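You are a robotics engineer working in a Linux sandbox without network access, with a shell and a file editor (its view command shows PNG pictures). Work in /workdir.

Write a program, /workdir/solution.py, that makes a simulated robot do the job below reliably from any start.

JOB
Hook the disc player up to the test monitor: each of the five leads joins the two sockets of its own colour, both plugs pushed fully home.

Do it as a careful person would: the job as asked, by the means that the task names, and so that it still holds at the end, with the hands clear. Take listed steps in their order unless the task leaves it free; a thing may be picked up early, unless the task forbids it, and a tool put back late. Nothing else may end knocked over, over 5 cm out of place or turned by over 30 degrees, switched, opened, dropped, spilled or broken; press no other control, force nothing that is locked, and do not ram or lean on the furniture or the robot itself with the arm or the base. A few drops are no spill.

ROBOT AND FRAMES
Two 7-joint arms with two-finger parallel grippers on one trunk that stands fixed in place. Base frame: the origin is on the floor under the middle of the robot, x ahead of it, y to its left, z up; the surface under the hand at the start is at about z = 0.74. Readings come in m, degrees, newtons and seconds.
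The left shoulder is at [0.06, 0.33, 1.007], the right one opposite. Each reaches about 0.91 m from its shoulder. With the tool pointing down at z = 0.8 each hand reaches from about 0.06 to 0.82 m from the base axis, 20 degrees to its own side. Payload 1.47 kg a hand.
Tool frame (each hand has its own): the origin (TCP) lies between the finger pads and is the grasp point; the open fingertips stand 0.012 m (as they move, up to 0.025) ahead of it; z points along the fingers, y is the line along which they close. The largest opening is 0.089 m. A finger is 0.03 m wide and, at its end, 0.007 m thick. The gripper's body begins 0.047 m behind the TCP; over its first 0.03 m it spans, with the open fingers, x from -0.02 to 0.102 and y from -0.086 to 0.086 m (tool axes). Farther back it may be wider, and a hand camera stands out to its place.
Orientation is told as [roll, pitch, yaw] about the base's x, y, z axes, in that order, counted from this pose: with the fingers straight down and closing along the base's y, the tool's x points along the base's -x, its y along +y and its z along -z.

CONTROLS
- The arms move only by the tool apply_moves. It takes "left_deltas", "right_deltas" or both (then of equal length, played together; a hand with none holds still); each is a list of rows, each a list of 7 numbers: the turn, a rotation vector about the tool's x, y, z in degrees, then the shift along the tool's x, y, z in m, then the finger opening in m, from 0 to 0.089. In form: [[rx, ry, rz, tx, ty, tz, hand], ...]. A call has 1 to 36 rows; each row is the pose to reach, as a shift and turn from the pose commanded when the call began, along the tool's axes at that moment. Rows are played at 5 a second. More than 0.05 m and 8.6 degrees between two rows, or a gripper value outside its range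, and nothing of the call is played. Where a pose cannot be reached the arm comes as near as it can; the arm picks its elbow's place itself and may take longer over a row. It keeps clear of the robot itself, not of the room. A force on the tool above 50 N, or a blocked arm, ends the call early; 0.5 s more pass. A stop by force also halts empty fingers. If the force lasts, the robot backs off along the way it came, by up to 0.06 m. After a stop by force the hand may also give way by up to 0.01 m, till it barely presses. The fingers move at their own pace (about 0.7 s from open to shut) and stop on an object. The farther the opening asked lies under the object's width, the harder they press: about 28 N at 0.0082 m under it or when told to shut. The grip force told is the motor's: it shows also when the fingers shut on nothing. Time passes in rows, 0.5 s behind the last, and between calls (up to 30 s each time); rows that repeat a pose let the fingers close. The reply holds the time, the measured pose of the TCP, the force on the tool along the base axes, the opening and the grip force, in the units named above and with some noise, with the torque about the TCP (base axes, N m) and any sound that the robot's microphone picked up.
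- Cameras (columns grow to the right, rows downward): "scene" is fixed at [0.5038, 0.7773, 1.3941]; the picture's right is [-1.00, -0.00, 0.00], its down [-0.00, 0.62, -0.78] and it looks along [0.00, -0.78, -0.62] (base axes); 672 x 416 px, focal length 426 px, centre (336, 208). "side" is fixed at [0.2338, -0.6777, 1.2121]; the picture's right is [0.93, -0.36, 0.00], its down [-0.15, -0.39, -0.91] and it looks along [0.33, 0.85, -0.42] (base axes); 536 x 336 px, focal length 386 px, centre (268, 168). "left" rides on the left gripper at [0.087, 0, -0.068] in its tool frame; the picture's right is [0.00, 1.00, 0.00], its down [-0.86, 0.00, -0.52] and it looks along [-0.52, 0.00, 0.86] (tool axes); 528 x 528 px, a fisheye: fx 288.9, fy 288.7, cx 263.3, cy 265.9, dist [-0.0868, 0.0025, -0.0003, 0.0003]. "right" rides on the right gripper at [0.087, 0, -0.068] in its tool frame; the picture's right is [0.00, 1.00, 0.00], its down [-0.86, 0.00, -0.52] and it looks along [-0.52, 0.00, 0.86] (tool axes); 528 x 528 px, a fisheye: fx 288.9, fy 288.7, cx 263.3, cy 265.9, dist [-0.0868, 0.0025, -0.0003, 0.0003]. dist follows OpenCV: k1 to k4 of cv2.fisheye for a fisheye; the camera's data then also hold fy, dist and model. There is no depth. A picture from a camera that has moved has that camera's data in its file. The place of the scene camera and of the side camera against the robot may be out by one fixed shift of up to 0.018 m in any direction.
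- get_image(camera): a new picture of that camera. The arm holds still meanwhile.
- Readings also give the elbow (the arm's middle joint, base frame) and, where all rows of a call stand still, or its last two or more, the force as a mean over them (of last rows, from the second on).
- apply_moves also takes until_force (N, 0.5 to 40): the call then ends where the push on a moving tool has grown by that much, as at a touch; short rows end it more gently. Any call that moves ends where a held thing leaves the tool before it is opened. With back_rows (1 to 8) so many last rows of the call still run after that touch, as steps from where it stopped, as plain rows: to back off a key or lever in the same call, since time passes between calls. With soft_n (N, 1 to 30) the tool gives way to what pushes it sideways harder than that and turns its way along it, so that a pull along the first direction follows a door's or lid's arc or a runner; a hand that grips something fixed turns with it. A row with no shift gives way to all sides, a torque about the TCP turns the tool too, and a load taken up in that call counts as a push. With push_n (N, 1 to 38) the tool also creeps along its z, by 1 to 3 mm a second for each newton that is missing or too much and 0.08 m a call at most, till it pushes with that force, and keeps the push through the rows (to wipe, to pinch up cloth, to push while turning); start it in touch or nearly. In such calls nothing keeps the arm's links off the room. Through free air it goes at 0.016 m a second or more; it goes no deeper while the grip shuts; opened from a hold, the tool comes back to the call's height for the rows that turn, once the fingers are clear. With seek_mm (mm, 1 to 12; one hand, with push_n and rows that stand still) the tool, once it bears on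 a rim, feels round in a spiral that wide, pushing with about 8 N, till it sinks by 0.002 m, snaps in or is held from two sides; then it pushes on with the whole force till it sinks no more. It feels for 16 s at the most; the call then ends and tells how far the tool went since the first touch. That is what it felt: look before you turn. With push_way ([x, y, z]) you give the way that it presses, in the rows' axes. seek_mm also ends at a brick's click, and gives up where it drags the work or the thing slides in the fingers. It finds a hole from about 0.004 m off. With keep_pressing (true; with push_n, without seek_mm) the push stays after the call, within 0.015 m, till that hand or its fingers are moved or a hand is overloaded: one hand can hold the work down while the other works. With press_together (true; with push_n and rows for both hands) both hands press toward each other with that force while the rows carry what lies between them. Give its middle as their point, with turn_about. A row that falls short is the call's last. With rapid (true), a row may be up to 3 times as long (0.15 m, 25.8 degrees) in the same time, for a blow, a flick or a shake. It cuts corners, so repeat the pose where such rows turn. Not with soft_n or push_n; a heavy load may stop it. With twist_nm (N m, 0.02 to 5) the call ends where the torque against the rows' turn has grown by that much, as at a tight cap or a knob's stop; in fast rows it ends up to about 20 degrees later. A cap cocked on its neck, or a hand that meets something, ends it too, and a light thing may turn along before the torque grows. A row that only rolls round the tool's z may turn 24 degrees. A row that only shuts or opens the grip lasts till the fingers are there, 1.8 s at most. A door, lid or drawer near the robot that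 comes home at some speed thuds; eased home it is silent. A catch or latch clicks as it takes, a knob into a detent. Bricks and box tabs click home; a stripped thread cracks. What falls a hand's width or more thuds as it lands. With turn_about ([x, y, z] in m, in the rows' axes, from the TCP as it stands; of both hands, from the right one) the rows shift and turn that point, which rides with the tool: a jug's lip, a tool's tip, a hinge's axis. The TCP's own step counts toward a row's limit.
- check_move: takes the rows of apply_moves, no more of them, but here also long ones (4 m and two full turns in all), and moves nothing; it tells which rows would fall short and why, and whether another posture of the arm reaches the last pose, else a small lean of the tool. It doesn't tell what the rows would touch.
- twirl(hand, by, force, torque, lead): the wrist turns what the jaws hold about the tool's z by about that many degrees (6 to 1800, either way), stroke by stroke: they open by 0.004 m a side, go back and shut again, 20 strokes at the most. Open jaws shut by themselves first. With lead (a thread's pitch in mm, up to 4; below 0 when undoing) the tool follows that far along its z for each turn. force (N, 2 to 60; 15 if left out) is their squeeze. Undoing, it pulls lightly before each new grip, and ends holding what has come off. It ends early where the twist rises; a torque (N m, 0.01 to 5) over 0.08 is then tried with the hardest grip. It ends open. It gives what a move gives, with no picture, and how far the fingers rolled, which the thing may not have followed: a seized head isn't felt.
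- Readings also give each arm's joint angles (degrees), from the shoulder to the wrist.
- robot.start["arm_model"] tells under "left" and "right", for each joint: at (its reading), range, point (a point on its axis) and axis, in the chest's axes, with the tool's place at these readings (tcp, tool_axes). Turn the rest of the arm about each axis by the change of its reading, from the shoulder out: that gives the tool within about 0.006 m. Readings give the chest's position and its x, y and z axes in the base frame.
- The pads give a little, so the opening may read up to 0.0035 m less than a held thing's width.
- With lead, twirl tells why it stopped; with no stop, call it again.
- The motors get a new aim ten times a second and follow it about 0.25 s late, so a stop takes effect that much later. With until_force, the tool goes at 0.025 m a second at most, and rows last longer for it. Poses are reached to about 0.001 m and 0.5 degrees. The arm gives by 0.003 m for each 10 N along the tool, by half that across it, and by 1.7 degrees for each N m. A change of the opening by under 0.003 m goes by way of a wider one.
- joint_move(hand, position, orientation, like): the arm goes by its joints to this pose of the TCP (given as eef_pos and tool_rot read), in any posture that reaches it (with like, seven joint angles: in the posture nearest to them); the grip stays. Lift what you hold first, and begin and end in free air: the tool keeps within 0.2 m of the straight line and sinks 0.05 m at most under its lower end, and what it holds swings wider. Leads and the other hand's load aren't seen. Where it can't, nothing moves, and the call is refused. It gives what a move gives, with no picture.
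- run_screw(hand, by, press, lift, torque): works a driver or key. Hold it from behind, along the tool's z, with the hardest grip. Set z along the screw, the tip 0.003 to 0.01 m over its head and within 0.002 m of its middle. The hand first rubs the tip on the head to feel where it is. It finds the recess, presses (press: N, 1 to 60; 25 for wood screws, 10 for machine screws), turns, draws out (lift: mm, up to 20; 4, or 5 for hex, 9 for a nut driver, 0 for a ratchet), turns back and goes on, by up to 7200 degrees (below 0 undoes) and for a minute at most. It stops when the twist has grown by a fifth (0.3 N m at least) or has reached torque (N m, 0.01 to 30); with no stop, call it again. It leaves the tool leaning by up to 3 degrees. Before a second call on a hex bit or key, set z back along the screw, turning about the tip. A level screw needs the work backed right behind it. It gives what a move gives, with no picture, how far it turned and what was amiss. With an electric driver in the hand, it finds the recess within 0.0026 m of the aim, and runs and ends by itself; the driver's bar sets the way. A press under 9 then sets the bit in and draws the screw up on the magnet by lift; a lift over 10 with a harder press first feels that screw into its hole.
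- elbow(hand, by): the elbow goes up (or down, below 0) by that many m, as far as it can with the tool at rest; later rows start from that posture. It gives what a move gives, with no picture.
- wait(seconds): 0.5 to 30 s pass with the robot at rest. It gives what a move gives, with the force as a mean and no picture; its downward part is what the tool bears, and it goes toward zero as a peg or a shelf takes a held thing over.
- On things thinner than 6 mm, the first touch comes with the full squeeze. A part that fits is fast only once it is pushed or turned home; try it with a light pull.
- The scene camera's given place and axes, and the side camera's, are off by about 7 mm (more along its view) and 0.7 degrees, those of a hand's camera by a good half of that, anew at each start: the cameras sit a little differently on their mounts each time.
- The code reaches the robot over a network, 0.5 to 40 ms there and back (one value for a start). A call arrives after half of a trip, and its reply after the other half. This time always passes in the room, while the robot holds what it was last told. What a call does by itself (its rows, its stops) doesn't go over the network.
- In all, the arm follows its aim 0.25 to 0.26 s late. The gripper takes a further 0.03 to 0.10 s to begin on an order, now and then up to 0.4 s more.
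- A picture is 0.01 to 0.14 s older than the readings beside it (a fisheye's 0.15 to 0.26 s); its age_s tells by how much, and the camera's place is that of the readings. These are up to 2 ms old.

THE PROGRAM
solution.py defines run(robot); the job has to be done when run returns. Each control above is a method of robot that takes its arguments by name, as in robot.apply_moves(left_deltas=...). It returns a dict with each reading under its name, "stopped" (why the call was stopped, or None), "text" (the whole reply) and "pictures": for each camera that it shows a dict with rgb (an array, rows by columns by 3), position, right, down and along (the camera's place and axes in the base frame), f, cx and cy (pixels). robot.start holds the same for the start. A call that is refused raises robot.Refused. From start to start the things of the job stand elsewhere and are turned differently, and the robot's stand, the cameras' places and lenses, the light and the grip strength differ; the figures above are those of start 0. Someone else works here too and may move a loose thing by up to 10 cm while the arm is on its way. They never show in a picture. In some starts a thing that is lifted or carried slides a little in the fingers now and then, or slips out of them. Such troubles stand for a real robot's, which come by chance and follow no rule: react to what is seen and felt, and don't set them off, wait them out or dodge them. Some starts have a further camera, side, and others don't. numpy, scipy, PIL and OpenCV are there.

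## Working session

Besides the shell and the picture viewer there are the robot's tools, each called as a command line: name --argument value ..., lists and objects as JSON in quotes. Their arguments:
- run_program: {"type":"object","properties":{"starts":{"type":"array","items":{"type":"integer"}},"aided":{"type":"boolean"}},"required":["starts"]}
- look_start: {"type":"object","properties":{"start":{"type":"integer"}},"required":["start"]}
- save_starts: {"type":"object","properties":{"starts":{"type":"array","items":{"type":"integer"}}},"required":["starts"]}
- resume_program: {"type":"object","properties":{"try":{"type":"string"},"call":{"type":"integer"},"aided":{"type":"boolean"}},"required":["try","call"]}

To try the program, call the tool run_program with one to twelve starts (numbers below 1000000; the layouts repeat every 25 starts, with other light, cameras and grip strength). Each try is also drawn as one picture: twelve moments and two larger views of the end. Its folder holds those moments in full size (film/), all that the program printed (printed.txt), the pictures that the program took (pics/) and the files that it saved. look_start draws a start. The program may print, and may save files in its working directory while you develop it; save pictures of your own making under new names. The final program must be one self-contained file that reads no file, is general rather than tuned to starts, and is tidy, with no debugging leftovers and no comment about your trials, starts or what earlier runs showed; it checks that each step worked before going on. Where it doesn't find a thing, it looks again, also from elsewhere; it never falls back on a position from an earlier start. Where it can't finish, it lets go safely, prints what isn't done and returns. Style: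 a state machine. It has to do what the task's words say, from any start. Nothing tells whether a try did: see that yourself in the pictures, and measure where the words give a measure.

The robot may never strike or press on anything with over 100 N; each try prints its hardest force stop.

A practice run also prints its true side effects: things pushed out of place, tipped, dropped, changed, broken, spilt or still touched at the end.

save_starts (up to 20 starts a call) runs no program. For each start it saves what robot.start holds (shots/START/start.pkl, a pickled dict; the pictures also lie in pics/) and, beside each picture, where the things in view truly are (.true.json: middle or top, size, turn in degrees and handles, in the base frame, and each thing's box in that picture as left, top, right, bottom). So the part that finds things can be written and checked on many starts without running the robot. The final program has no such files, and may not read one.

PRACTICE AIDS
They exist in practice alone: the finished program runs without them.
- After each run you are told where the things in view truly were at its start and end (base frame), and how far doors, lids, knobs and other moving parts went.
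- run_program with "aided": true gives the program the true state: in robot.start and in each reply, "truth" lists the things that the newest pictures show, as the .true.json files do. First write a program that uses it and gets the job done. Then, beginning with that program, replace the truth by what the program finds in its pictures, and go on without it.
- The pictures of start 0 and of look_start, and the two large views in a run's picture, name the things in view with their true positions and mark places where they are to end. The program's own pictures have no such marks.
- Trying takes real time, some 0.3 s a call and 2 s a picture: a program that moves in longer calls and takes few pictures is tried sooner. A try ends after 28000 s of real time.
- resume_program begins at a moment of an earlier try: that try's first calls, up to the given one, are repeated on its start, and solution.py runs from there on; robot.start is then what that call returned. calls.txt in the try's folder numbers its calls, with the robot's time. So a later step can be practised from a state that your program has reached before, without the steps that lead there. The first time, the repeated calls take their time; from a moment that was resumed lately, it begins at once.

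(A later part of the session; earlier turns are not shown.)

```bash
cd /workdir && cat src/d_plan.py
```

```text
# ---------------------------------------------------------------- planning

SHOULDER = np.array([0.06, 0.33, 1.007])
TOOL_LENGTH = 0.2467
ARM_REACH = 0.695
YAW_RANGE = (-22, 185)  # of the left hand; the right one's is its mirror image
POSTURES = ((0, 0), (0, 10), (8, 10), (12, 15), (15, 20), (20, 22))  # lean and roll, to reach farther

GRIP_SETBACK = 0.005  # the fingers' middle behind the plug's
DEEP, SHALLOW = 0.0012, 0.0046  # fingertips over the bench: down to it, or clear of a cable on it
PINCH_OPENING = 0.016


@dataclass
class Step:
    """One piece of work: a plug goes into a unit, or a plug or a spot of its cable goes elsewhere."""
    colour: str
    hand: str
    at: np.ndarray
    yaw: float
    unit: Unit = None
    lean: float = 0.0
    roll: float = 0.0
    by_cable: bool = False
    to: Plug = None
    tries: int = 0


def tool_yaw(hand, yaw):
    return wrap(yaw, 85 * SIDE[hand])


def reachable(hand, pose, spare=0.0):
    flange = pose.at - TOOL_LENGTH * pose.axes[:, 2]
    return (norm(flange - SHOULDER * [1, SIDE[hand], 1]) <= ARM_REACH + spare
            and YAW_RANGE[0] <= SIDE[hand] * pose.yaw <= YAW_RANGE[1])


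def posture_for(hand, unit, colour):
    """The least lean and roll with which the hand reaches this socket."""
    seat = unit.seat(colour)
    toward = np.sign(seat[1] - SHOULDER[1] * SIDE[hand])
    for lean, roll in POSTURES:
        pose = Pose(seat, 0.0, lean, roll * toward)
        if reachable(hand, pose.shifted(-0.02 * pose.axes[:, 2])):
            break
    return lean, roll * toward


def grip_pose(hand, at, yaw, bench, lean=0.0, height=DEEP):
    """The pose with the fingertips on both sides of this place, at a height over the bench."""
    pose = Pose(np.zeros(3), tool_yaw(hand, yaw), lean)
    tips = np.r_[at[:2], bench + height + FINGER_HALF_WIDTH * np.sin(np.radians(lean))]
    return pose.shifted(tips - pose.to_base([0, 0, FINGER_TIP]))


def clears_units(pose, opening, units, margin=0.003):
    """Whether fingers, gripper body and camera keep off the units."""
    half = opening / 2
    fingers = [[x, sign * (half + y), z] for y, z in ((0.007, FINGER_TIP), (0.013, 0.01), (0.016, -0.017),
                                                      (0.024, -0.033), (0.034, -0.041))
               for x in (-FINGER_HALF_WIDTH, 0, FINGER_HALF_WIDTH) for sign in (1, -1)]
    body = [[x, y, z] for x, y in ((-0.03, -0.086), (-0.03, 0), (-0.03, 0.086), (0.03, -0.086), (0.03, 0.086),
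                                   (0.06, -0.04), (0.06, 0.04), (0.105, -0.02), (0.105, 0.02))
            for z in (-0.047, -0.1, -0.16)]
    points = pose.to_base(fingers + body)
    return all(unit.distance(points).min() > margin for unit in units)


def finger_zones(inner, opening, along):
    across = np.arange(inner, opening * 500 + 9.1, 1.5)
    return patch(along, np.r_[across, -across])


def room_for_fingers(chart, plug, hand, units, lean):
    """The opening and the fingertips' height with which this plug can be taken, or None."""
    aside = np.abs((chart.points - plug.at) @ heading(plug.yaw + 90)) > 0.013
    others = chart.others(plug.colour) | (chart.mask[plug.colour] & aside)
    thick = chart.distance_to(chart.distance_to(~others) > 0.0042) < 0.0065

    def cover(image, points):
        return chart.sample(image, laid_out(points, plug.at, plug.yaw)).mean()

    if cover(others, patch(range(-18, 7, 2), (-3, 0, 3))) > 0.08:
        return None
    for height, obstacles in ((DEEP, others), (SHALLOW, thick)):
        for opening in (0.025, 0.021, 0.018):
            pose = grip_pose(hand, plug.at - GRIP_SETBACK * plug.axis, plug.yaw, chart.bench, lean, height)
            if (cover(obstacles, finger_zones(8, opening, range(-21, 12, 2))) < 0.01
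                    and reachable(hand, pose, 0.015) and clears_units(pose, opening, units)):
                return opening, height
    return None


def cable_spots(chart, colour, near):
    """Places on a cable, each with the cable's yaw there, the nearest to a place first."""
    mask = chart.mask[colour]
    cells = chart.points[mask & (chart.distance_to(chart.distance_to(~mask) > 0.0042) > 0.016)]
    spots, left = [], np.ones(len(cells), bool)
    for i in np.argsort(np.linalg.norm(cells - near, axis=1)):
        if left[i]:
            apart = np.linalg.norm(cells - cells[i], axis=1)
            left &= apart > 0.008
            piece = cells[apart < 0.014]
            _, spread, axes = np.linalg.svd(piece - piece.mean(0), full_matrices=False)
            if len(piece) > 30 and np.ptp(piece @ axes[0]) > 0.022 and spread[1] < 0.35 * spread[0]:
                spots.append((piece.mean(0), yaw_of(axes[0] * np.sign(axes[0] @ (near - cells[i])))))
    return spots


def can_pinch(chart, colour, hand, at, yaw, units):
    pose = grip_pose(hand, at, yaw, chart.bench)
    zones = laid_out(finger_zones(0, PINCH_OPENING, range(-17, 18, 2)), at, yaw)
    return (chart.sample(chart.others(colour), zones).mean() < 0.01 and reachable(hand, pose, 0.015)
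            and clears_units(pose, PINCH_OPENING, units))


def resting_place(chart, colour, hand, units, end):
    """A free place near an end of the lead, and a yaw, in which its plug is easy to take with this hand."""
    seats = [unit.seat(colour) for unit in units if colour in unit.plugged]
    cable = chart.points[chart.mask[colour]]
    far_end = seats[0] if seats else cable[np.argmax(np.linalg.norm(cable - end, axis=1))]
    span = (0.25, 0.41) if seats else (min(norm(end - far_end), 0.42) - 0.04, 1.0)
    root = far_end - [0.1, 0, 0] if seats else cable.mean(0)
    stays = chart.mask[colour] & (np.linalg.norm(chart.points - end, axis=-1) > 0.18)
    room = np.minimum(chart.distance_to(chart.others(colour) | stays | ~chart.seen),
                      chart.distance_to(chart.bulky) - 0.01)
    best = None
    for at in chart.points[::10, ::10].reshape(-1, 3):
        if not (0.04 < norm(at - end) < 0.25 and at[0] > 0.33 and span[0] < norm(at - far_end) < span[1]):
            continue
        yaw = SIDE[hand] * np.clip(SIDE[hand] * tool_yaw(hand, yaw_of(at - root)), 25, 140)
        if min(unit.distance(at) for unit in units) < 0.07 or not reachable(hand, Pose(at, yaw)):
            continue
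        free = chart.sample(room, laid_out(patch((-30, -15, 0, 15, 30), (0,)), at, yaw)).min()
        worth = min(free, 0.03) - 0.06 * norm(at - end)
        if best is None or worth > best[0]:
            best = worth, Plug(colour, np.r_[at[:2], chart.bench + PLUG_RADIUS], float(yaw))


class Planner:
    """Chooses the next step from the map of the bench."""

    def __init__(self, chart, units, plugs, setbacks):
        self.chart, self.units, self.plugs, self.setbacks = chart, units, plugs, setbacks

    def next_step(self, colours):
        for colour in sorted(colours, key=self.rank):
            step = self.step_for(colour)
            if step:
                return step
        return None

    def rank(self, colour):
        """A begun lead comes first, then those that plugged leads would cover."""
        begun = any(colour in unit.plugged for unit in self.units.values())
        gaps = [min(norm(plug.at - socket) for unit in self.units.values() for socket in unit.sockets)
                for plug in self.plugs[colour]]
        cable = self.chart.points[self.chart.mask[colour]]
        return not begun, min(gaps, default=1.0) - (cable[:, 0].mean() if len(cable) else 0.0)

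    def ends(self, colour):
        """For each hand whose unit still lacks this lead, its plug, or None if that isn't in sight."""
        hands = [hand for hand in HANDS if colour not in self.units[hand].plugged]
        plugs = sorted(self.plugs[colour], key=lambda plug: -plug.at[1])
        if len(hands) == 2 and len(plugs) == 1:
            middle = self.chart.points[self.chart.mask[colour]].mean(0)
            plugs.insert(int(plugs[0].at[1] > middle[1]), None)
        return dict(zip(hands, plugs + [None, None]))

    def step_for(self, colour):
        ends = self.ends(colour)
        steps = []
        for hand, plug in ends.items():
            step = plug and self.plug_in(plug, hand)
            if step:
                steps.append(step)
            elif plug:
                step = self.relay(plug, hand) or self.pull(colour, hand, plug.at)
                if step:
                    return step
        if steps:
            return min(steps, key=lambda step: max([norm(step.unit.seat(colour) - plug.at) for hand, plug
                                                    in ends.items() if plug and hand != step.hand], default=0))
        for hand, plug in ends.items():
            if plug is None and self.chart.mask[colour].any():
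                cable = self.chart.points[self.chart.mask[colour]]
                return self.pull(colour, hand, cable[np.argmax(SIDE[hand] * cable[:, 1])])
        return None

    def troubled(self, plug):
        """Whether taking this plug where it lies has failed twice."""
        return sum(colour == plug.colour and norm(at - plug.at) < 0.025 for colour, at in self.setbacks) >= 2

    def plug_in(self, plug, hand):
        unit = self.units[hand]
        lean, roll = posture_for(hand, unit, plug.colour)
        if self.troubled(plug) or not room_for_fingers(self.chart, plug, hand, self.units.values(), lean):
            return None
        return Step(plug.colour, hand, plug.at, plug.yaw, unit, lean, roll)

    def relay(self, plug, for_hand):
        """Have either hand lay the plug where it is easier to take."""
        rest = resting_place(self.chart, plug.colour, for_hand, self.units.values(), plug.at)
        for hand in sorted(HANDS, key=lambda hand: hand != for_hand):
            if rest and not self.troubled(plug) and room_for_fingers(self.chart, plug, hand, self.units.values(), 0):
                to = Plug(plug.colour, rest.at, rest.yaw if hand == for_hand else 0.0)
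                if reachable(hand, Pose(to.at, tool_yaw(hand, to.yaw))):
                    return Step(plug.colour, hand, plug.at, plug.yaw, to=to)
        return None

    def pull(self, colour, for_hand, end):
        """Draw an end of the lead into the open by its cable."""
        units = self.units.values()
        rest = resting_place(self.chart, colour, for_hand, units, end)
        for at, yaw in cable_spots(self.chart, colour, end) if rest else ():
            if (any(colour in unit.plugged and norm(unit.seat(colour) - at) < 0.16 for unit in units)
                    or any(name == colour and norm(place - at) < 0.02 for name, place in self.setbacks)):
                continue
            to = rest.at - norm(at - end) * rest.axis
            for hand in sorted(HANDS, key=lambda hand: hand != for_hand):
                for turn in (0, 180):
                    goal = grip_pose(hand, to, rest.yaw + turn, self.chart.bench)
                    if (can_pinch(self.chart, colour, hand, at, yaw + turn, units) and reachable(hand, goal)
                            and clears_units(goal, PINCH_OPENING, units)
                            and abs(goal.yaw - tool_yaw(hand, yaw + turn)) < 120):
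                        return Step(colour, hand, at, yaw + turn, by_cable=True, to=Plug(colour, to, goal.yaw))
        return None
```

```bash
cd /workdir && cat src/e_job.py
```

```text
# ---------------------------------------------------------------- the job

class State(Enum):
    FIND_UNITS = "find_units"
    CALIBRATE = "calibrate"
    PLAN = "plan"
    TAKE_PLUG = "take_plug"
    TAKE_CABLE = "take_cable"
    CARRY = "carry"
    INSERT = "insert"
    RELEASE = "release"
    LAY_DOWN = "lay_down"
    RESEAT = "reseat"
    CHECK = "check"
    DONE = "done"


class Job:
    """Each state is a method that does its piece of work and gives the next state."""
    MOST_STATES = 300
    MOST_STEPS_A_LEAD = 9
    MOST_RESEATS = 3
    HOME_WITHIN = 0.0015
    TRAVEL_HEIGHT = 0.10  # of the TCP over the bench
    RELEASE_OPENING = 0.023

    # Where the hands look for the units: their y, left and right.
    SEARCH_POSTS = ((0.26, -0.08), (0.38, 0.04), (0.12, -0.22), (0.48, -0.36))
    # Where a hand looks at its unit from, to calibrate: back, outward, up; yaw, lean, roll.
    CALIBRATION_POSTS = ((0.20, 0.0, 0.20, 0, 0, 0), (0.14, 0.01, 0.08, 10, 15, 20), (0.12, 0.0, 0.07, 0, 25, 0),
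                         (0.10, 0.02, 0.06, 40, 0, 0), (0.09, 0.0, 0.04, 0, 0, 0))
    # Where the hands look at the bench from: back and outward from the units' middle, height; yaw.
    LOOKOUTS = ((0.18, 0.25, 0.26, 0), (0.10, 0.36, 0.22, 25), (0.28, 0.17, 0.20, 0))

    def __init__(self, robot):
        self.robot, self.rig = robot, Rig(robot)
        self.units = {}
        self.rig.dev_units = self.units  #DEV
        self.bench = BENCH_GUESS
        self.chart = self.step = None
        self.held_middle = self.held_axis = None  # in the tool's frame
        self.setbacks = []  # colour and place of grips that failed
        self.phantoms = []  # colour and place of what proved to be no plug
        self.proud = {}  # for a hand and a colour, how far that plug was last seen to stand out
        self.steps_taken = Counter()
        self.reseats = Counter()
        self.rounds = Counter()

    def run(self):
        state = State.FIND_UNITS
        for _ in range(self.MOST_STATES):
            if state is State.DONE:
                break
            self.rounds[state] += 1
            log("STATE", state.name)  #DEV
            try:
                state = getattr(self, state.value)()
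            except self.robot.Refused as refusal:
                print(f"A call was refused: {refusal}")
                self.let_go()
                state = State.PLAN if self.chart else State.FIND_UNITS
        self.let_go()
        self.report()

    # ------------------------------------------------------------ helpers

    @property
    def middle(self):
        return np.mean([unit.centre for unit in self.units.values()], axis=0)

    @property
    def open_leads(self):
        return [colour for colour in COLOURS if any(colour not in unit.plugged for unit in self.units.values())]

    def lookout(self, hand, index=0):
        back, outward, height, yaw = self.LOOKOUTS[index]
        at = np.r_[self.middle[:2] + [-back, SIDE[hand] * outward], self.bench + height]
        return Pose(at, SIDE[hand] * yaw)

    def way(self, hand, goal):
        """Waypoints to a pose: up, out from beside the units, across, and in again."""
        now = self.rig.pose(hand)
        height = self.bench + self.TRAVEL_HEIGHT
        front = min((unit.centre[0] for unit in self.units.values()), default=0.7) - 0.03
        ends = [pose.at_height(max(pose.at[2], height)) for pose in (now, goal)]
        gates = [pose.shifted([min(front - pose.at[0], 0), 0, 0]) for pose in ends]
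        points = [now]
        for pose in (ends[0], *gates, ends[1], goal):
            if norm(pose.at - points[-1].at) > 0.004 or norm(pose.angles - points[-1].angles) > 1 or pose is goal:
                points.append(pose)
        return points[1:]

    def travel(self, goals, hold=2):
        """Take empty hands to these poses, and a hand that would be in the way aside."""
        for hand, other in (HANDS, HANDS[::-1]):
            if other not in goals:
                self.make_room(hand, goals[hand].at[1])
        for _ in range(2):
            if self.rig.move_both({hand: self.way(hand, goal) for hand, goal in goals.items()}, hold=hold):
                break

    def make_room(self, hand, y):
        other = HANDS[hand == "left"]
        pose = self.rig.pose(other)
        lacking = 0.3 - SIDE[hand] * (y - pose.at[1])
        if lacking > 0.02:
            self.rig.move(other, *self.way(other, pose.shifted([0, SIDE[other] * lacking, 0])))

    def rise(self, hand, by=0.065, hold=0):
        """Draw the fingers straight back."""
        self.rig.shift(hand, -by * self.rig.pose(hand).axes[:, 2], step=0.02, hold=hold)

    def let_go(self):
        """Put down what the hands hold and take them up, clear of everything."""
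        for hand in HANDS:
            if self.rig.asked[hand] == 0:
                pose = self.rig.pose(hand)
                self.rig.move(hand, pose.at_height(self.bench + FINGER_TIP), step=0.005, until_force=5)
                self.rig.grip(hand, self.RELEASE_OPENING)
                self.rise(hand)
        if self.units:
            self.travel({hand: self.lookout(hand) for hand in HANDS})

    def report(self):
        if len(self.units) < 2:
            print("Not done: the player and the monitor were not found.")
            return
        faults = [(colour, "monitor" if unit.has_screen else "player")
                  for colour in COLOURS for hand, unit in self.units.items()
                  if colour not in unit.plugged or self.proud[hand, colour] > self.HOME_WITHIN]
        for colour, name in faults:
            print(f"Not done: the {colour} lead is not home in the {name}.")
        if not faults:
            print("All five leads are home at both ends.")

    def locate(self, view, unit, ignore=None):
        """Find the unit in this picture, also if it has been moved."""
        if track_unit(view, unit, ignore=ignore):
            return True
        found = search_unit(view, unit.centre, (0.11, 0.11), unit.colours)
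        if found:
            found.plugged = unit.plugged
            if track_unit(view, found, ignore=ignore):
                log("unit moved", unit.centre, found.centre)  #DEV
                unit.centre, unit.yaw = found.centre, found.yaw
                return True
        log("unit not located")  #DEV
        return False

    def chart_around(self, view, at, reach=0.13):
        return BenchMap([view], self.units.values(), self.bench, at - reach, at + reach)

    def holds_plug(self, hand):
        return 0.0112 < self.rig.opening(hand) < 0.0146

    def give_up_grip(self, why):
        """Note the setback, open the fingers where they are and draw them back."""
        log("GIVE UP", why)  #DEV
        step = self.step
        self.setbacks.append((step.colour, step.at))
        if self.rig.asked[step.hand] == 0:
            self.rig.grip(step.hand, 0.02)
        self.rise(step.hand)
        return State.PLAN

    def descend(self, hand, pose):
        """Bring the open fingers down to a pose, or onto a cable just over it.  False if more is in the way."""
        rig, tips = self.rig, np.array([0, 0, FINGER_TIP])
        place = pose.to_base(tips)
        above = np.r_[place[:2], max(place[2], self.bench + SHALLOW) + 0.001]
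        if not (rig.move(hand, pose.shifted(0.034 * UP), step=0.02)
                and rig.aim(hand, tips, place + 0.02 * UP, step=0.005, until_force=8)
                and rig.aim(hand, tips, above, step=0.004, until_force=6)):
            return False
        rig.aim(hand, tips, place, step=0.003, hold=2)
        if rig.force(hand)[2] > 3:
            rig.shift(hand, 0.0003 * rig.force(hand)[2] * UP)
        return True

    def note_grip(self, pose, middle):
        """Remember how a plug lies in the fingers."""
        self.held_middle = pose.to_tool(middle) * [1, 0, 1]
        self.held_axis = heading(pose.yaw) @ pose.axes

    @property
    def pin(self):
        return self.held_middle + PIN_TIP * self.held_axis

    def before_socket(self, gap):
        return self.step.unit.socket(self.step.colour) - gap * self.step.unit.inward

    def facing(self, gap, up=0.0):
        """The pose with the held plug's pin this far before its socket."""
        step = self.step
        pose = Pose(np.zeros(3), tool_yaw(step.hand, step.unit.yaw), step.lean, step.roll)
        return pose.shifted(self.before_socket(gap) + up * UP - pose.to_base(self.pin))

    def pin_depth(self):
        return (self.rig.pose(self.step.hand).to_base(self.pin) - self.before_socket(0)) @ self.step.unit.inward

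    def held_outline(self, view):
        middle, axis = view.tool.to_base(self.held_middle), view.tool.axes @ self.held_axis
        return view.outline(plug_rings(middle, axis, ((-0.03, 0.009), (0.03, 0.009))))

    def shows_held_plug(self, view):
        """Whether the back of the plug shows between the fingers, in its colour."""
        line = view.tool.to_base(self.held_middle + np.outer(np.linspace(-0.03, -0.015, 8), self.held_axis))
        return view.sample(cv2.dilate(view.paint[self.step.colour], np.ones((7, 7))), line).mean() > 0.5

    def push_home(self):
        """Push on to the snap and a little more.  Without a snap, a light pull tells if the plug is in."""
        rig, hand, inward = self.rig, self.step.hand, self.step.unit.inward
        for _ in range(4):
            if rig.heard("snap") or -rig.force(hand) @ inward > 25:
                break
            rig.shift(hand, 0.004 * inward, step=0.001)
        if not rig.heard("snap"):
            self.ease_off()
            rig.shift(hand, -0.002 * inward, step=0.001, hold=2)
            if rig.force(hand) @ inward < 2.5:
                return False
            rig.shift(hand, 0.004 * inward, step=0.001)
        rig.shift(hand, 0.0025 * inward, step=0.001)
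        log("home", self.pin_depth(), rig.force(hand))  #DEV
        return True

    def ease_off(self):
        """Take the push off the plug."""
        hand, inward = self.step.hand, self.step.unit.inward
        self.rig.shift(hand, 0.00025 * min(self.rig.force(hand) @ inward, 0) * inward)

    def back_out(self, why):
        """Take the plug away from the panel, for a second look or to be put back and gripped anew."""
        log("BACK OUT", why)  #DEV
        step = self.step
        self.rig.move(step.hand, self.rig.pose(step.hand).shifted(-0.02 * step.unit.inward), self.facing(0.03, 0.05),
                      step=0.02)
        if not self.holds_plug(step.hand):
            return self.give_up_grip("lost")
        step.tries += 1
        return State.CARRY if step.tries < 2 else State.LAY_DOWN

    def inspect(self, view, hand, colours):
        """Note how far these plugs stand out, and strike off those that are gone.  Gives those in doubt."""
        unit = self.units[hand]
        if not self.locate(view, unit):
            return list(colours)
        doubts = []
        for colour in list(colours):
            proud = fit_seated_plug(view, unit, colour)
            if socket_is_empty(view, unit, colour):
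                unit.plugged.discard(colour)
                self.proud.pop((hand, colour), None)
            elif proud is None:
                doubts.append(colour)
            else:
                self.proud[hand, colour] = proud
        return doubts

    def reseat_or(self, state):
        """Go and push a plug again that stands out, if there is one."""
        for (hand, colour), proud in self.proud.items():
            if proud > self.HOME_WITHIN and self.reseats[hand, colour] < self.MOST_RESEATS:
                self.reseats[hand, colour] += 1
                unit = self.units[hand]
                self.step = Step(colour, hand, unit.seat(colour), unit.yaw, unit, *posture_for(hand, unit, colour))
                return State.RESEAT
        return state

    # ------------------------------------------------------------ states

    def find_units(self):
        """Look along the bench until two rows of sockets are found."""
        if self.rounds[State.FIND_UNITS] > 4:
            return State.DONE
        self.units.clear()
        found = []
        for ys in self.SEARCH_POSTS:
            self.travel({hand: Pose(np.array([0.55, y, self.bench + 0.22]), 0, 22) for hand, y in zip(HANDS, ys)})
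            for hand, y in zip(HANDS, ys):
                view = self.rig.look(hand)
                for aside in (0.0, 0.13, -0.13):
                    unit = search_unit(view, np.array([0.71, y + aside, self.bench + SOCKET_HEIGHT]), (0.12, 0.08))
                    if unit and all(norm(unit.centre - other.centre) > 0.2 for other in found):
                        found.append(unit)
                    if len(found) == 2:
                        self.units.update(zip(HANDS, sorted(found, key=lambda unit: -unit.centre[1])))
                        return State.CALIBRATE
        return State.FIND_UNITS

    def calibrate(self):
        """Fit each hand camera's mount on its unit's sockets, and tell the monitor by its dark top."""
        views = {hand: [] for hand in HANDS}
        for back, outward, up, yaw, lean, roll in self.CALIBRATION_POSTS:
            self.rig.move_both({hand: [Pose(unit.centre + [-back, SIDE[hand] * outward, up], SIDE[hand] * yaw, lean,
                                            SIDE[hand] * roll)] for hand, unit in self.units.items()}, hold=2)
            for hand in HANDS:
                views[hand].append(self.rig.look(hand))
        if not all(fit_mount(views[hand], unit) is not None and read_row(views[hand], unit)
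                   for hand, unit in self.units.items()):
            return State.FIND_UNITS
        height = self.middle[2]
        mounts = {hand: fit_mount(views[hand], unit, height) for hand, unit in self.units.items()}
        if any(mount is None for mount in mounts.values()):
            return State.FIND_UNITS
        self.rig.mount, self.bench = mounts, height - SOCKET_HEIGHT

        def brightness(hand):
            unit, view = self.units[hand], views[hand][0]
            top = laid_out(patch(range(45, 80, 10), range(-40, 41, 10)), unit.centre + CASE[2][1] * UP, unit.yaw)
            return np.median(view.sample(view.tones[2], top))

        self.units[min(HANDS, key=brightness)].has_screen = True
        log("units", [(u.centre.round(4), round(u.yaw, 1), u.has_screen) for u in self.units.values()])  #DEV
        return State.PLAN

    def plan(self):
        """Map the bench, from more places if a plug is missing, and choose the next step."""
        colours = [colour for colour in self.open_leads if self.steps_taken[colour] < self.MOST_STEPS_A_LEAD]
        if not colours:
            return State.CHECK
        views = []
        self.rig.asked = dict.fromkeys(HANDS, WIDE_OPEN)
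        for index in range(len(self.LOOKOUTS)):
            self.travel({hand: self.lookout(hand, index) for hand in HANDS})
            for hand in HANDS:
                views.append(self.rig.look(hand))
                if index == 0:
                    self.locate(views[-1], self.units[hand])
            self.chart = BenchMap(views, self.units.values(), self.bench,
                                  self.middle - [0.45, 0.56, 0], self.middle + [0.14, 0.56, 0])
            plugs, missing = {}, 0
            for colour in colours:
                count = sum(colour not in unit.plugged for unit in self.units.values())
                plugs[colour] = [plug for plug in self.chart.find_plugs(colour) if not any(
                    name == colour and norm(at - plug.at) < 0.02 for name, at in self.phantoms)][:count]
                missing += count - sum(plug.score > 0.75 for plug in plugs[colour])
            log("plugs", [(c[0], p.at[:2].round(3).tolist(), p.yaw, round(p.score, 2)) for c in plugs for p in plugs[c]], "missing", missing)  #DEV
            if not missing:
                break
        self.step = Planner(self.chart, self.units, plugs, self.setbacks).next_step(colours)
        if self.step is None:
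            return State.CHECK
        log("STEP", self.step.colour, self.step.hand, self.step.at, self.step.yaw, self.step.lean, self.step.roll, "cable" * self.step.by_cable, self.step.to)  #DEV
        self.steps_taken[self.step.colour] += 1
        return State.TAKE_CABLE if self.step.by_cable else State.TAKE_PLUG

    def take_plug(self):
        """Look at the plug from close by, come down round it and grip it."""
        step, rig, hand = self.step, self.rig, self.step.hand
        if step.unit or step.to:
            self.make_room(hand, step.unit.seat(step.colour)[1] if step.unit else step.to.at[1])
        rig.asked[hand] = 0.025
        for _ in range(3):
            pose = grip_pose(hand, step.at, step.yaw, self.bench, step.lean)
            self.travel({hand: pose.shifted(0.065 * UP)})
            view = rig.look(hand)
            chart = self.chart_around(view, step.at)
            plugs = chart.find_plugs(step.colour)
            if not plugs:
                self.phantoms.append((step.colour, step.at))
                return State.PLAN
            plug = refine_plug(view, min(plugs, key=lambda plug: norm(plug.at - step.at)))
            log("refined", plug.at, plug.yaw, plug.score, "by", plug.at - step.at)  #DEV
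            in_place = norm(plug.at - step.at) < 0.015 and abs(wrap(plug.yaw - step.yaw)) < 15
            step.at, step.yaw = plug.at, plug.yaw
            room = room_for_fingers(chart, plug, hand, self.units.values(), step.lean)
            if in_place or room is None:
                break
        if room is None:
            self.setbacks.append((step.colour, step.at))
            return self.give_up_grip("no room")
        rig.asked[hand], height = room
        pose = grip_pose(hand, plug.at - GRIP_SETBACK * plug.axis, plug.yaw, self.bench, step.lean, height)
        log("room", room)  #DEV
        if not self.descend(hand, pose):
            return self.give_up_grip("blocked")
        rig.grip(hand, 0.0)
        if not self.holds_plug(hand):
            return self.give_up_grip("width")
        self.note_grip(rig.pose(hand), plug.at)
        return State.CARRY if step.unit else State.LAY_DOWN

    def take_cable(self):
        """Pinch the cable at the planned spot."""
        step, rig, hand = self.step, self.rig, self.step.hand
        self.make_room(hand, step.to.at[1])
        rig.asked[hand] = PINCH_OPENING
        self.travel({hand: grip_pose(hand, step.at, step.yaw, self.bench).shifted(0.065 * UP)})
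        chart = self.chart_around(rig.look(hand), step.at, 0.06)
        spots = [(at, step.yaw + wrap(2 * (yaw - step.yaw)) / 2) for at, yaw in cable_spots(chart, step.colour, step.at)]
        spots = [(at, yaw) for at, yaw in spots if norm(at - step.at) < 0.025
                 and can_pinch(chart, step.colour, hand, at, yaw, self.units.values())]
        if not spots or not self.descend(hand, grip_pose(hand, *spots[0], self.bench, height=0.0)):
            return self.give_up_grip("no cable")
        rig.grip(hand, 0.0)
        if not 0.001 < rig.opening(hand) < 0.007:
            return self.give_up_grip("cable width")
        return State.LAY_DOWN

    def lay_down(self):
        """Put the held plug or cable on the planned place, or back where it was taken."""
        step, rig, hand = self.step, self.rig, self.step.hand
        if step.to is None:
            self.setbacks.append((step.colour, step.at))
        to = step.to or step
        now, goal = rig.pose(hand), grip_pose(hand, to.at, to.yaw, self.bench, step.lean)
        height = max(now.at[2], self.bench + 0.06)
        if rig.move(hand, now.at_height(height), goal.at_height(height), step=0.02) or rig.opening(hand) > 0.001:
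            rig.move(hand, rig.pose(hand).at_height(goal.at[2]), step=0.005, until_force=5)
        rig.grip(hand, 0.02)
        self.rise(hand)
        return State.PLAN

    def carry(self):
        """Bring the plug over its socket, and look where the unit stands now."""
        step, rig, hand = self.step, self.rig, self.step.hand
        now = rig.pose(hand)
        lifted = now.shifted(0.05 * UP - 0.012 * heading(now.yaw))
        way = [] if step.tries else [now.shifted(0.015 * UP), lifted, self.facing(0.07, 0.06)]
        for gap, up in ((0.015, 0.07), (0.0, 0.10), (0.022, 0.055), (0.015, 0.07)):
            arrived = rig.move(hand, *way, self.facing(gap, up), step=0.025, hold=2)
            if not self.holds_plug(hand):
                return self.give_up_grip("lost")
            view, before, way = rig.look(hand), step.unit.centre, []
            if not arrived or not self.shows_held_plug(view):
                break
            if self.locate(view, step.unit, self.held_outline(view)) and norm(step.unit.centre - before) < 0.01:
                log("unit", step.unit.centre, step.unit.yaw, "by", step.unit.centre - before)  #DEV
                return State.INSERT
        return State.LAY_DOWN

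    def insert(self):
        """Line the pin up with the hole, feel it go in, and push until the plug snaps home."""
        rig, hand = self.rig, self.step.hand
        rig.move(hand, self.facing(0.016, 0.025), step=0.02)
        if not rig.move(hand, self.facing(0.012), step=0.005, until_force=8):
            return self.back_out("blocked")
        for up in (0.0, 0.004, -0.004):
            if self.pin_depth() > -0.005:
                rig.aim(hand, self.pin, self.before_socket(0.008) + up * UP, step=0.004)
            rig.aim(hand, self.pin, self.before_socket(0.003) + up * UP, step=0.003)
            log("aimed", (rig.pose(hand).to_base(self.pin) - self.before_socket(0)) @ self.step.unit.frame.T * 1000)  #DEV
            rig.aim(hand, self.pin, self.before_socket(-0.011) + up * UP, step=0.001, until_force=6)
            log("pushed", (rig.pose(hand).to_base(self.pin) - self.before_socket(0)) @ self.step.unit.frame.T * 1000)  #DEV
            if not self.holds_plug(hand):
                break
            if self.pin_depth() > 0.004:
                return State.RELEASE if self.push_home() else self.back_out("loose")
        self.step.tries += 1
        return self.back_out("missed")

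    def release(self):
        """Let go, and see whether the plug sits home."""
        step, rig, hand = self.step, self.rig, self.step.hand
        self.ease_off()
        rig.grip(hand, self.RELEASE_OPENING)
        self.rise(hand, hold=2)
        step.unit.plugged.add(step.colour)
        self.proud[hand, step.colour] = 0.0
        self.inspect(rig.look(hand), hand, [step.colour])
        return self.reseat_or(State.PLAN)

    def reseat(self):
        """Grip a plug that stands out of its socket, and push it home."""
        step, rig, hand = self.step, self.rig, self.step.hand
        self.note_grip(grip_pose(hand, -GRIP_SETBACK * heading(0), 0, -PLUG_RADIUS, step.lean), np.zeros(3))
        goal = self.facing(self.proud[hand, step.colour] - PIN_LENGTH)
        rig.asked[hand] = self.RELEASE_OPENING
        self.travel({hand: goal.shifted(-0.065 * goal.axes[:, 2])})
        rig.move(hand, goal.shifted(-0.025 * goal.axes[:, 2]), step=0.02)
        if rig.move(hand, goal, step=0.004, until_force=6):
            rig.grip(hand, 0.0)
            if self.holds_plug(hand):
                rig.shift(hand, (self.proud[hand, step.colour] + 0.005) * step.unit.inward, step=0.001)
        return State.RELEASE

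    def check(self):
        """Look at every plug in its socket, from a second place where the first leaves a doubt."""
        before = self.open_leads
        doubts = {hand: set(unit.plugged) for hand, unit in self.units.items()}
        self.rig.asked = dict.fromkeys(HANDS, WIDE_OPEN)
        for back, up in ((0.03, 0.085), (0.06, 0.11)):
            self.travel({hand: Pose(unit.centre - back * unit.inward + up * UP) for hand, unit in self.units.items()})
            doubts = {hand: colours and self.inspect(self.rig.look(hand), hand, colours)
                      for hand, colours in doubts.items()}
            if not any(doubts.values()):
                break
        again = self.open_leads != before or (self.open_leads and self.rounds[State.CHECK] < 2)
        return self.reseat_or(State.PLAN if again else State.DONE)


def run(robot):
    Job(robot).run()
```

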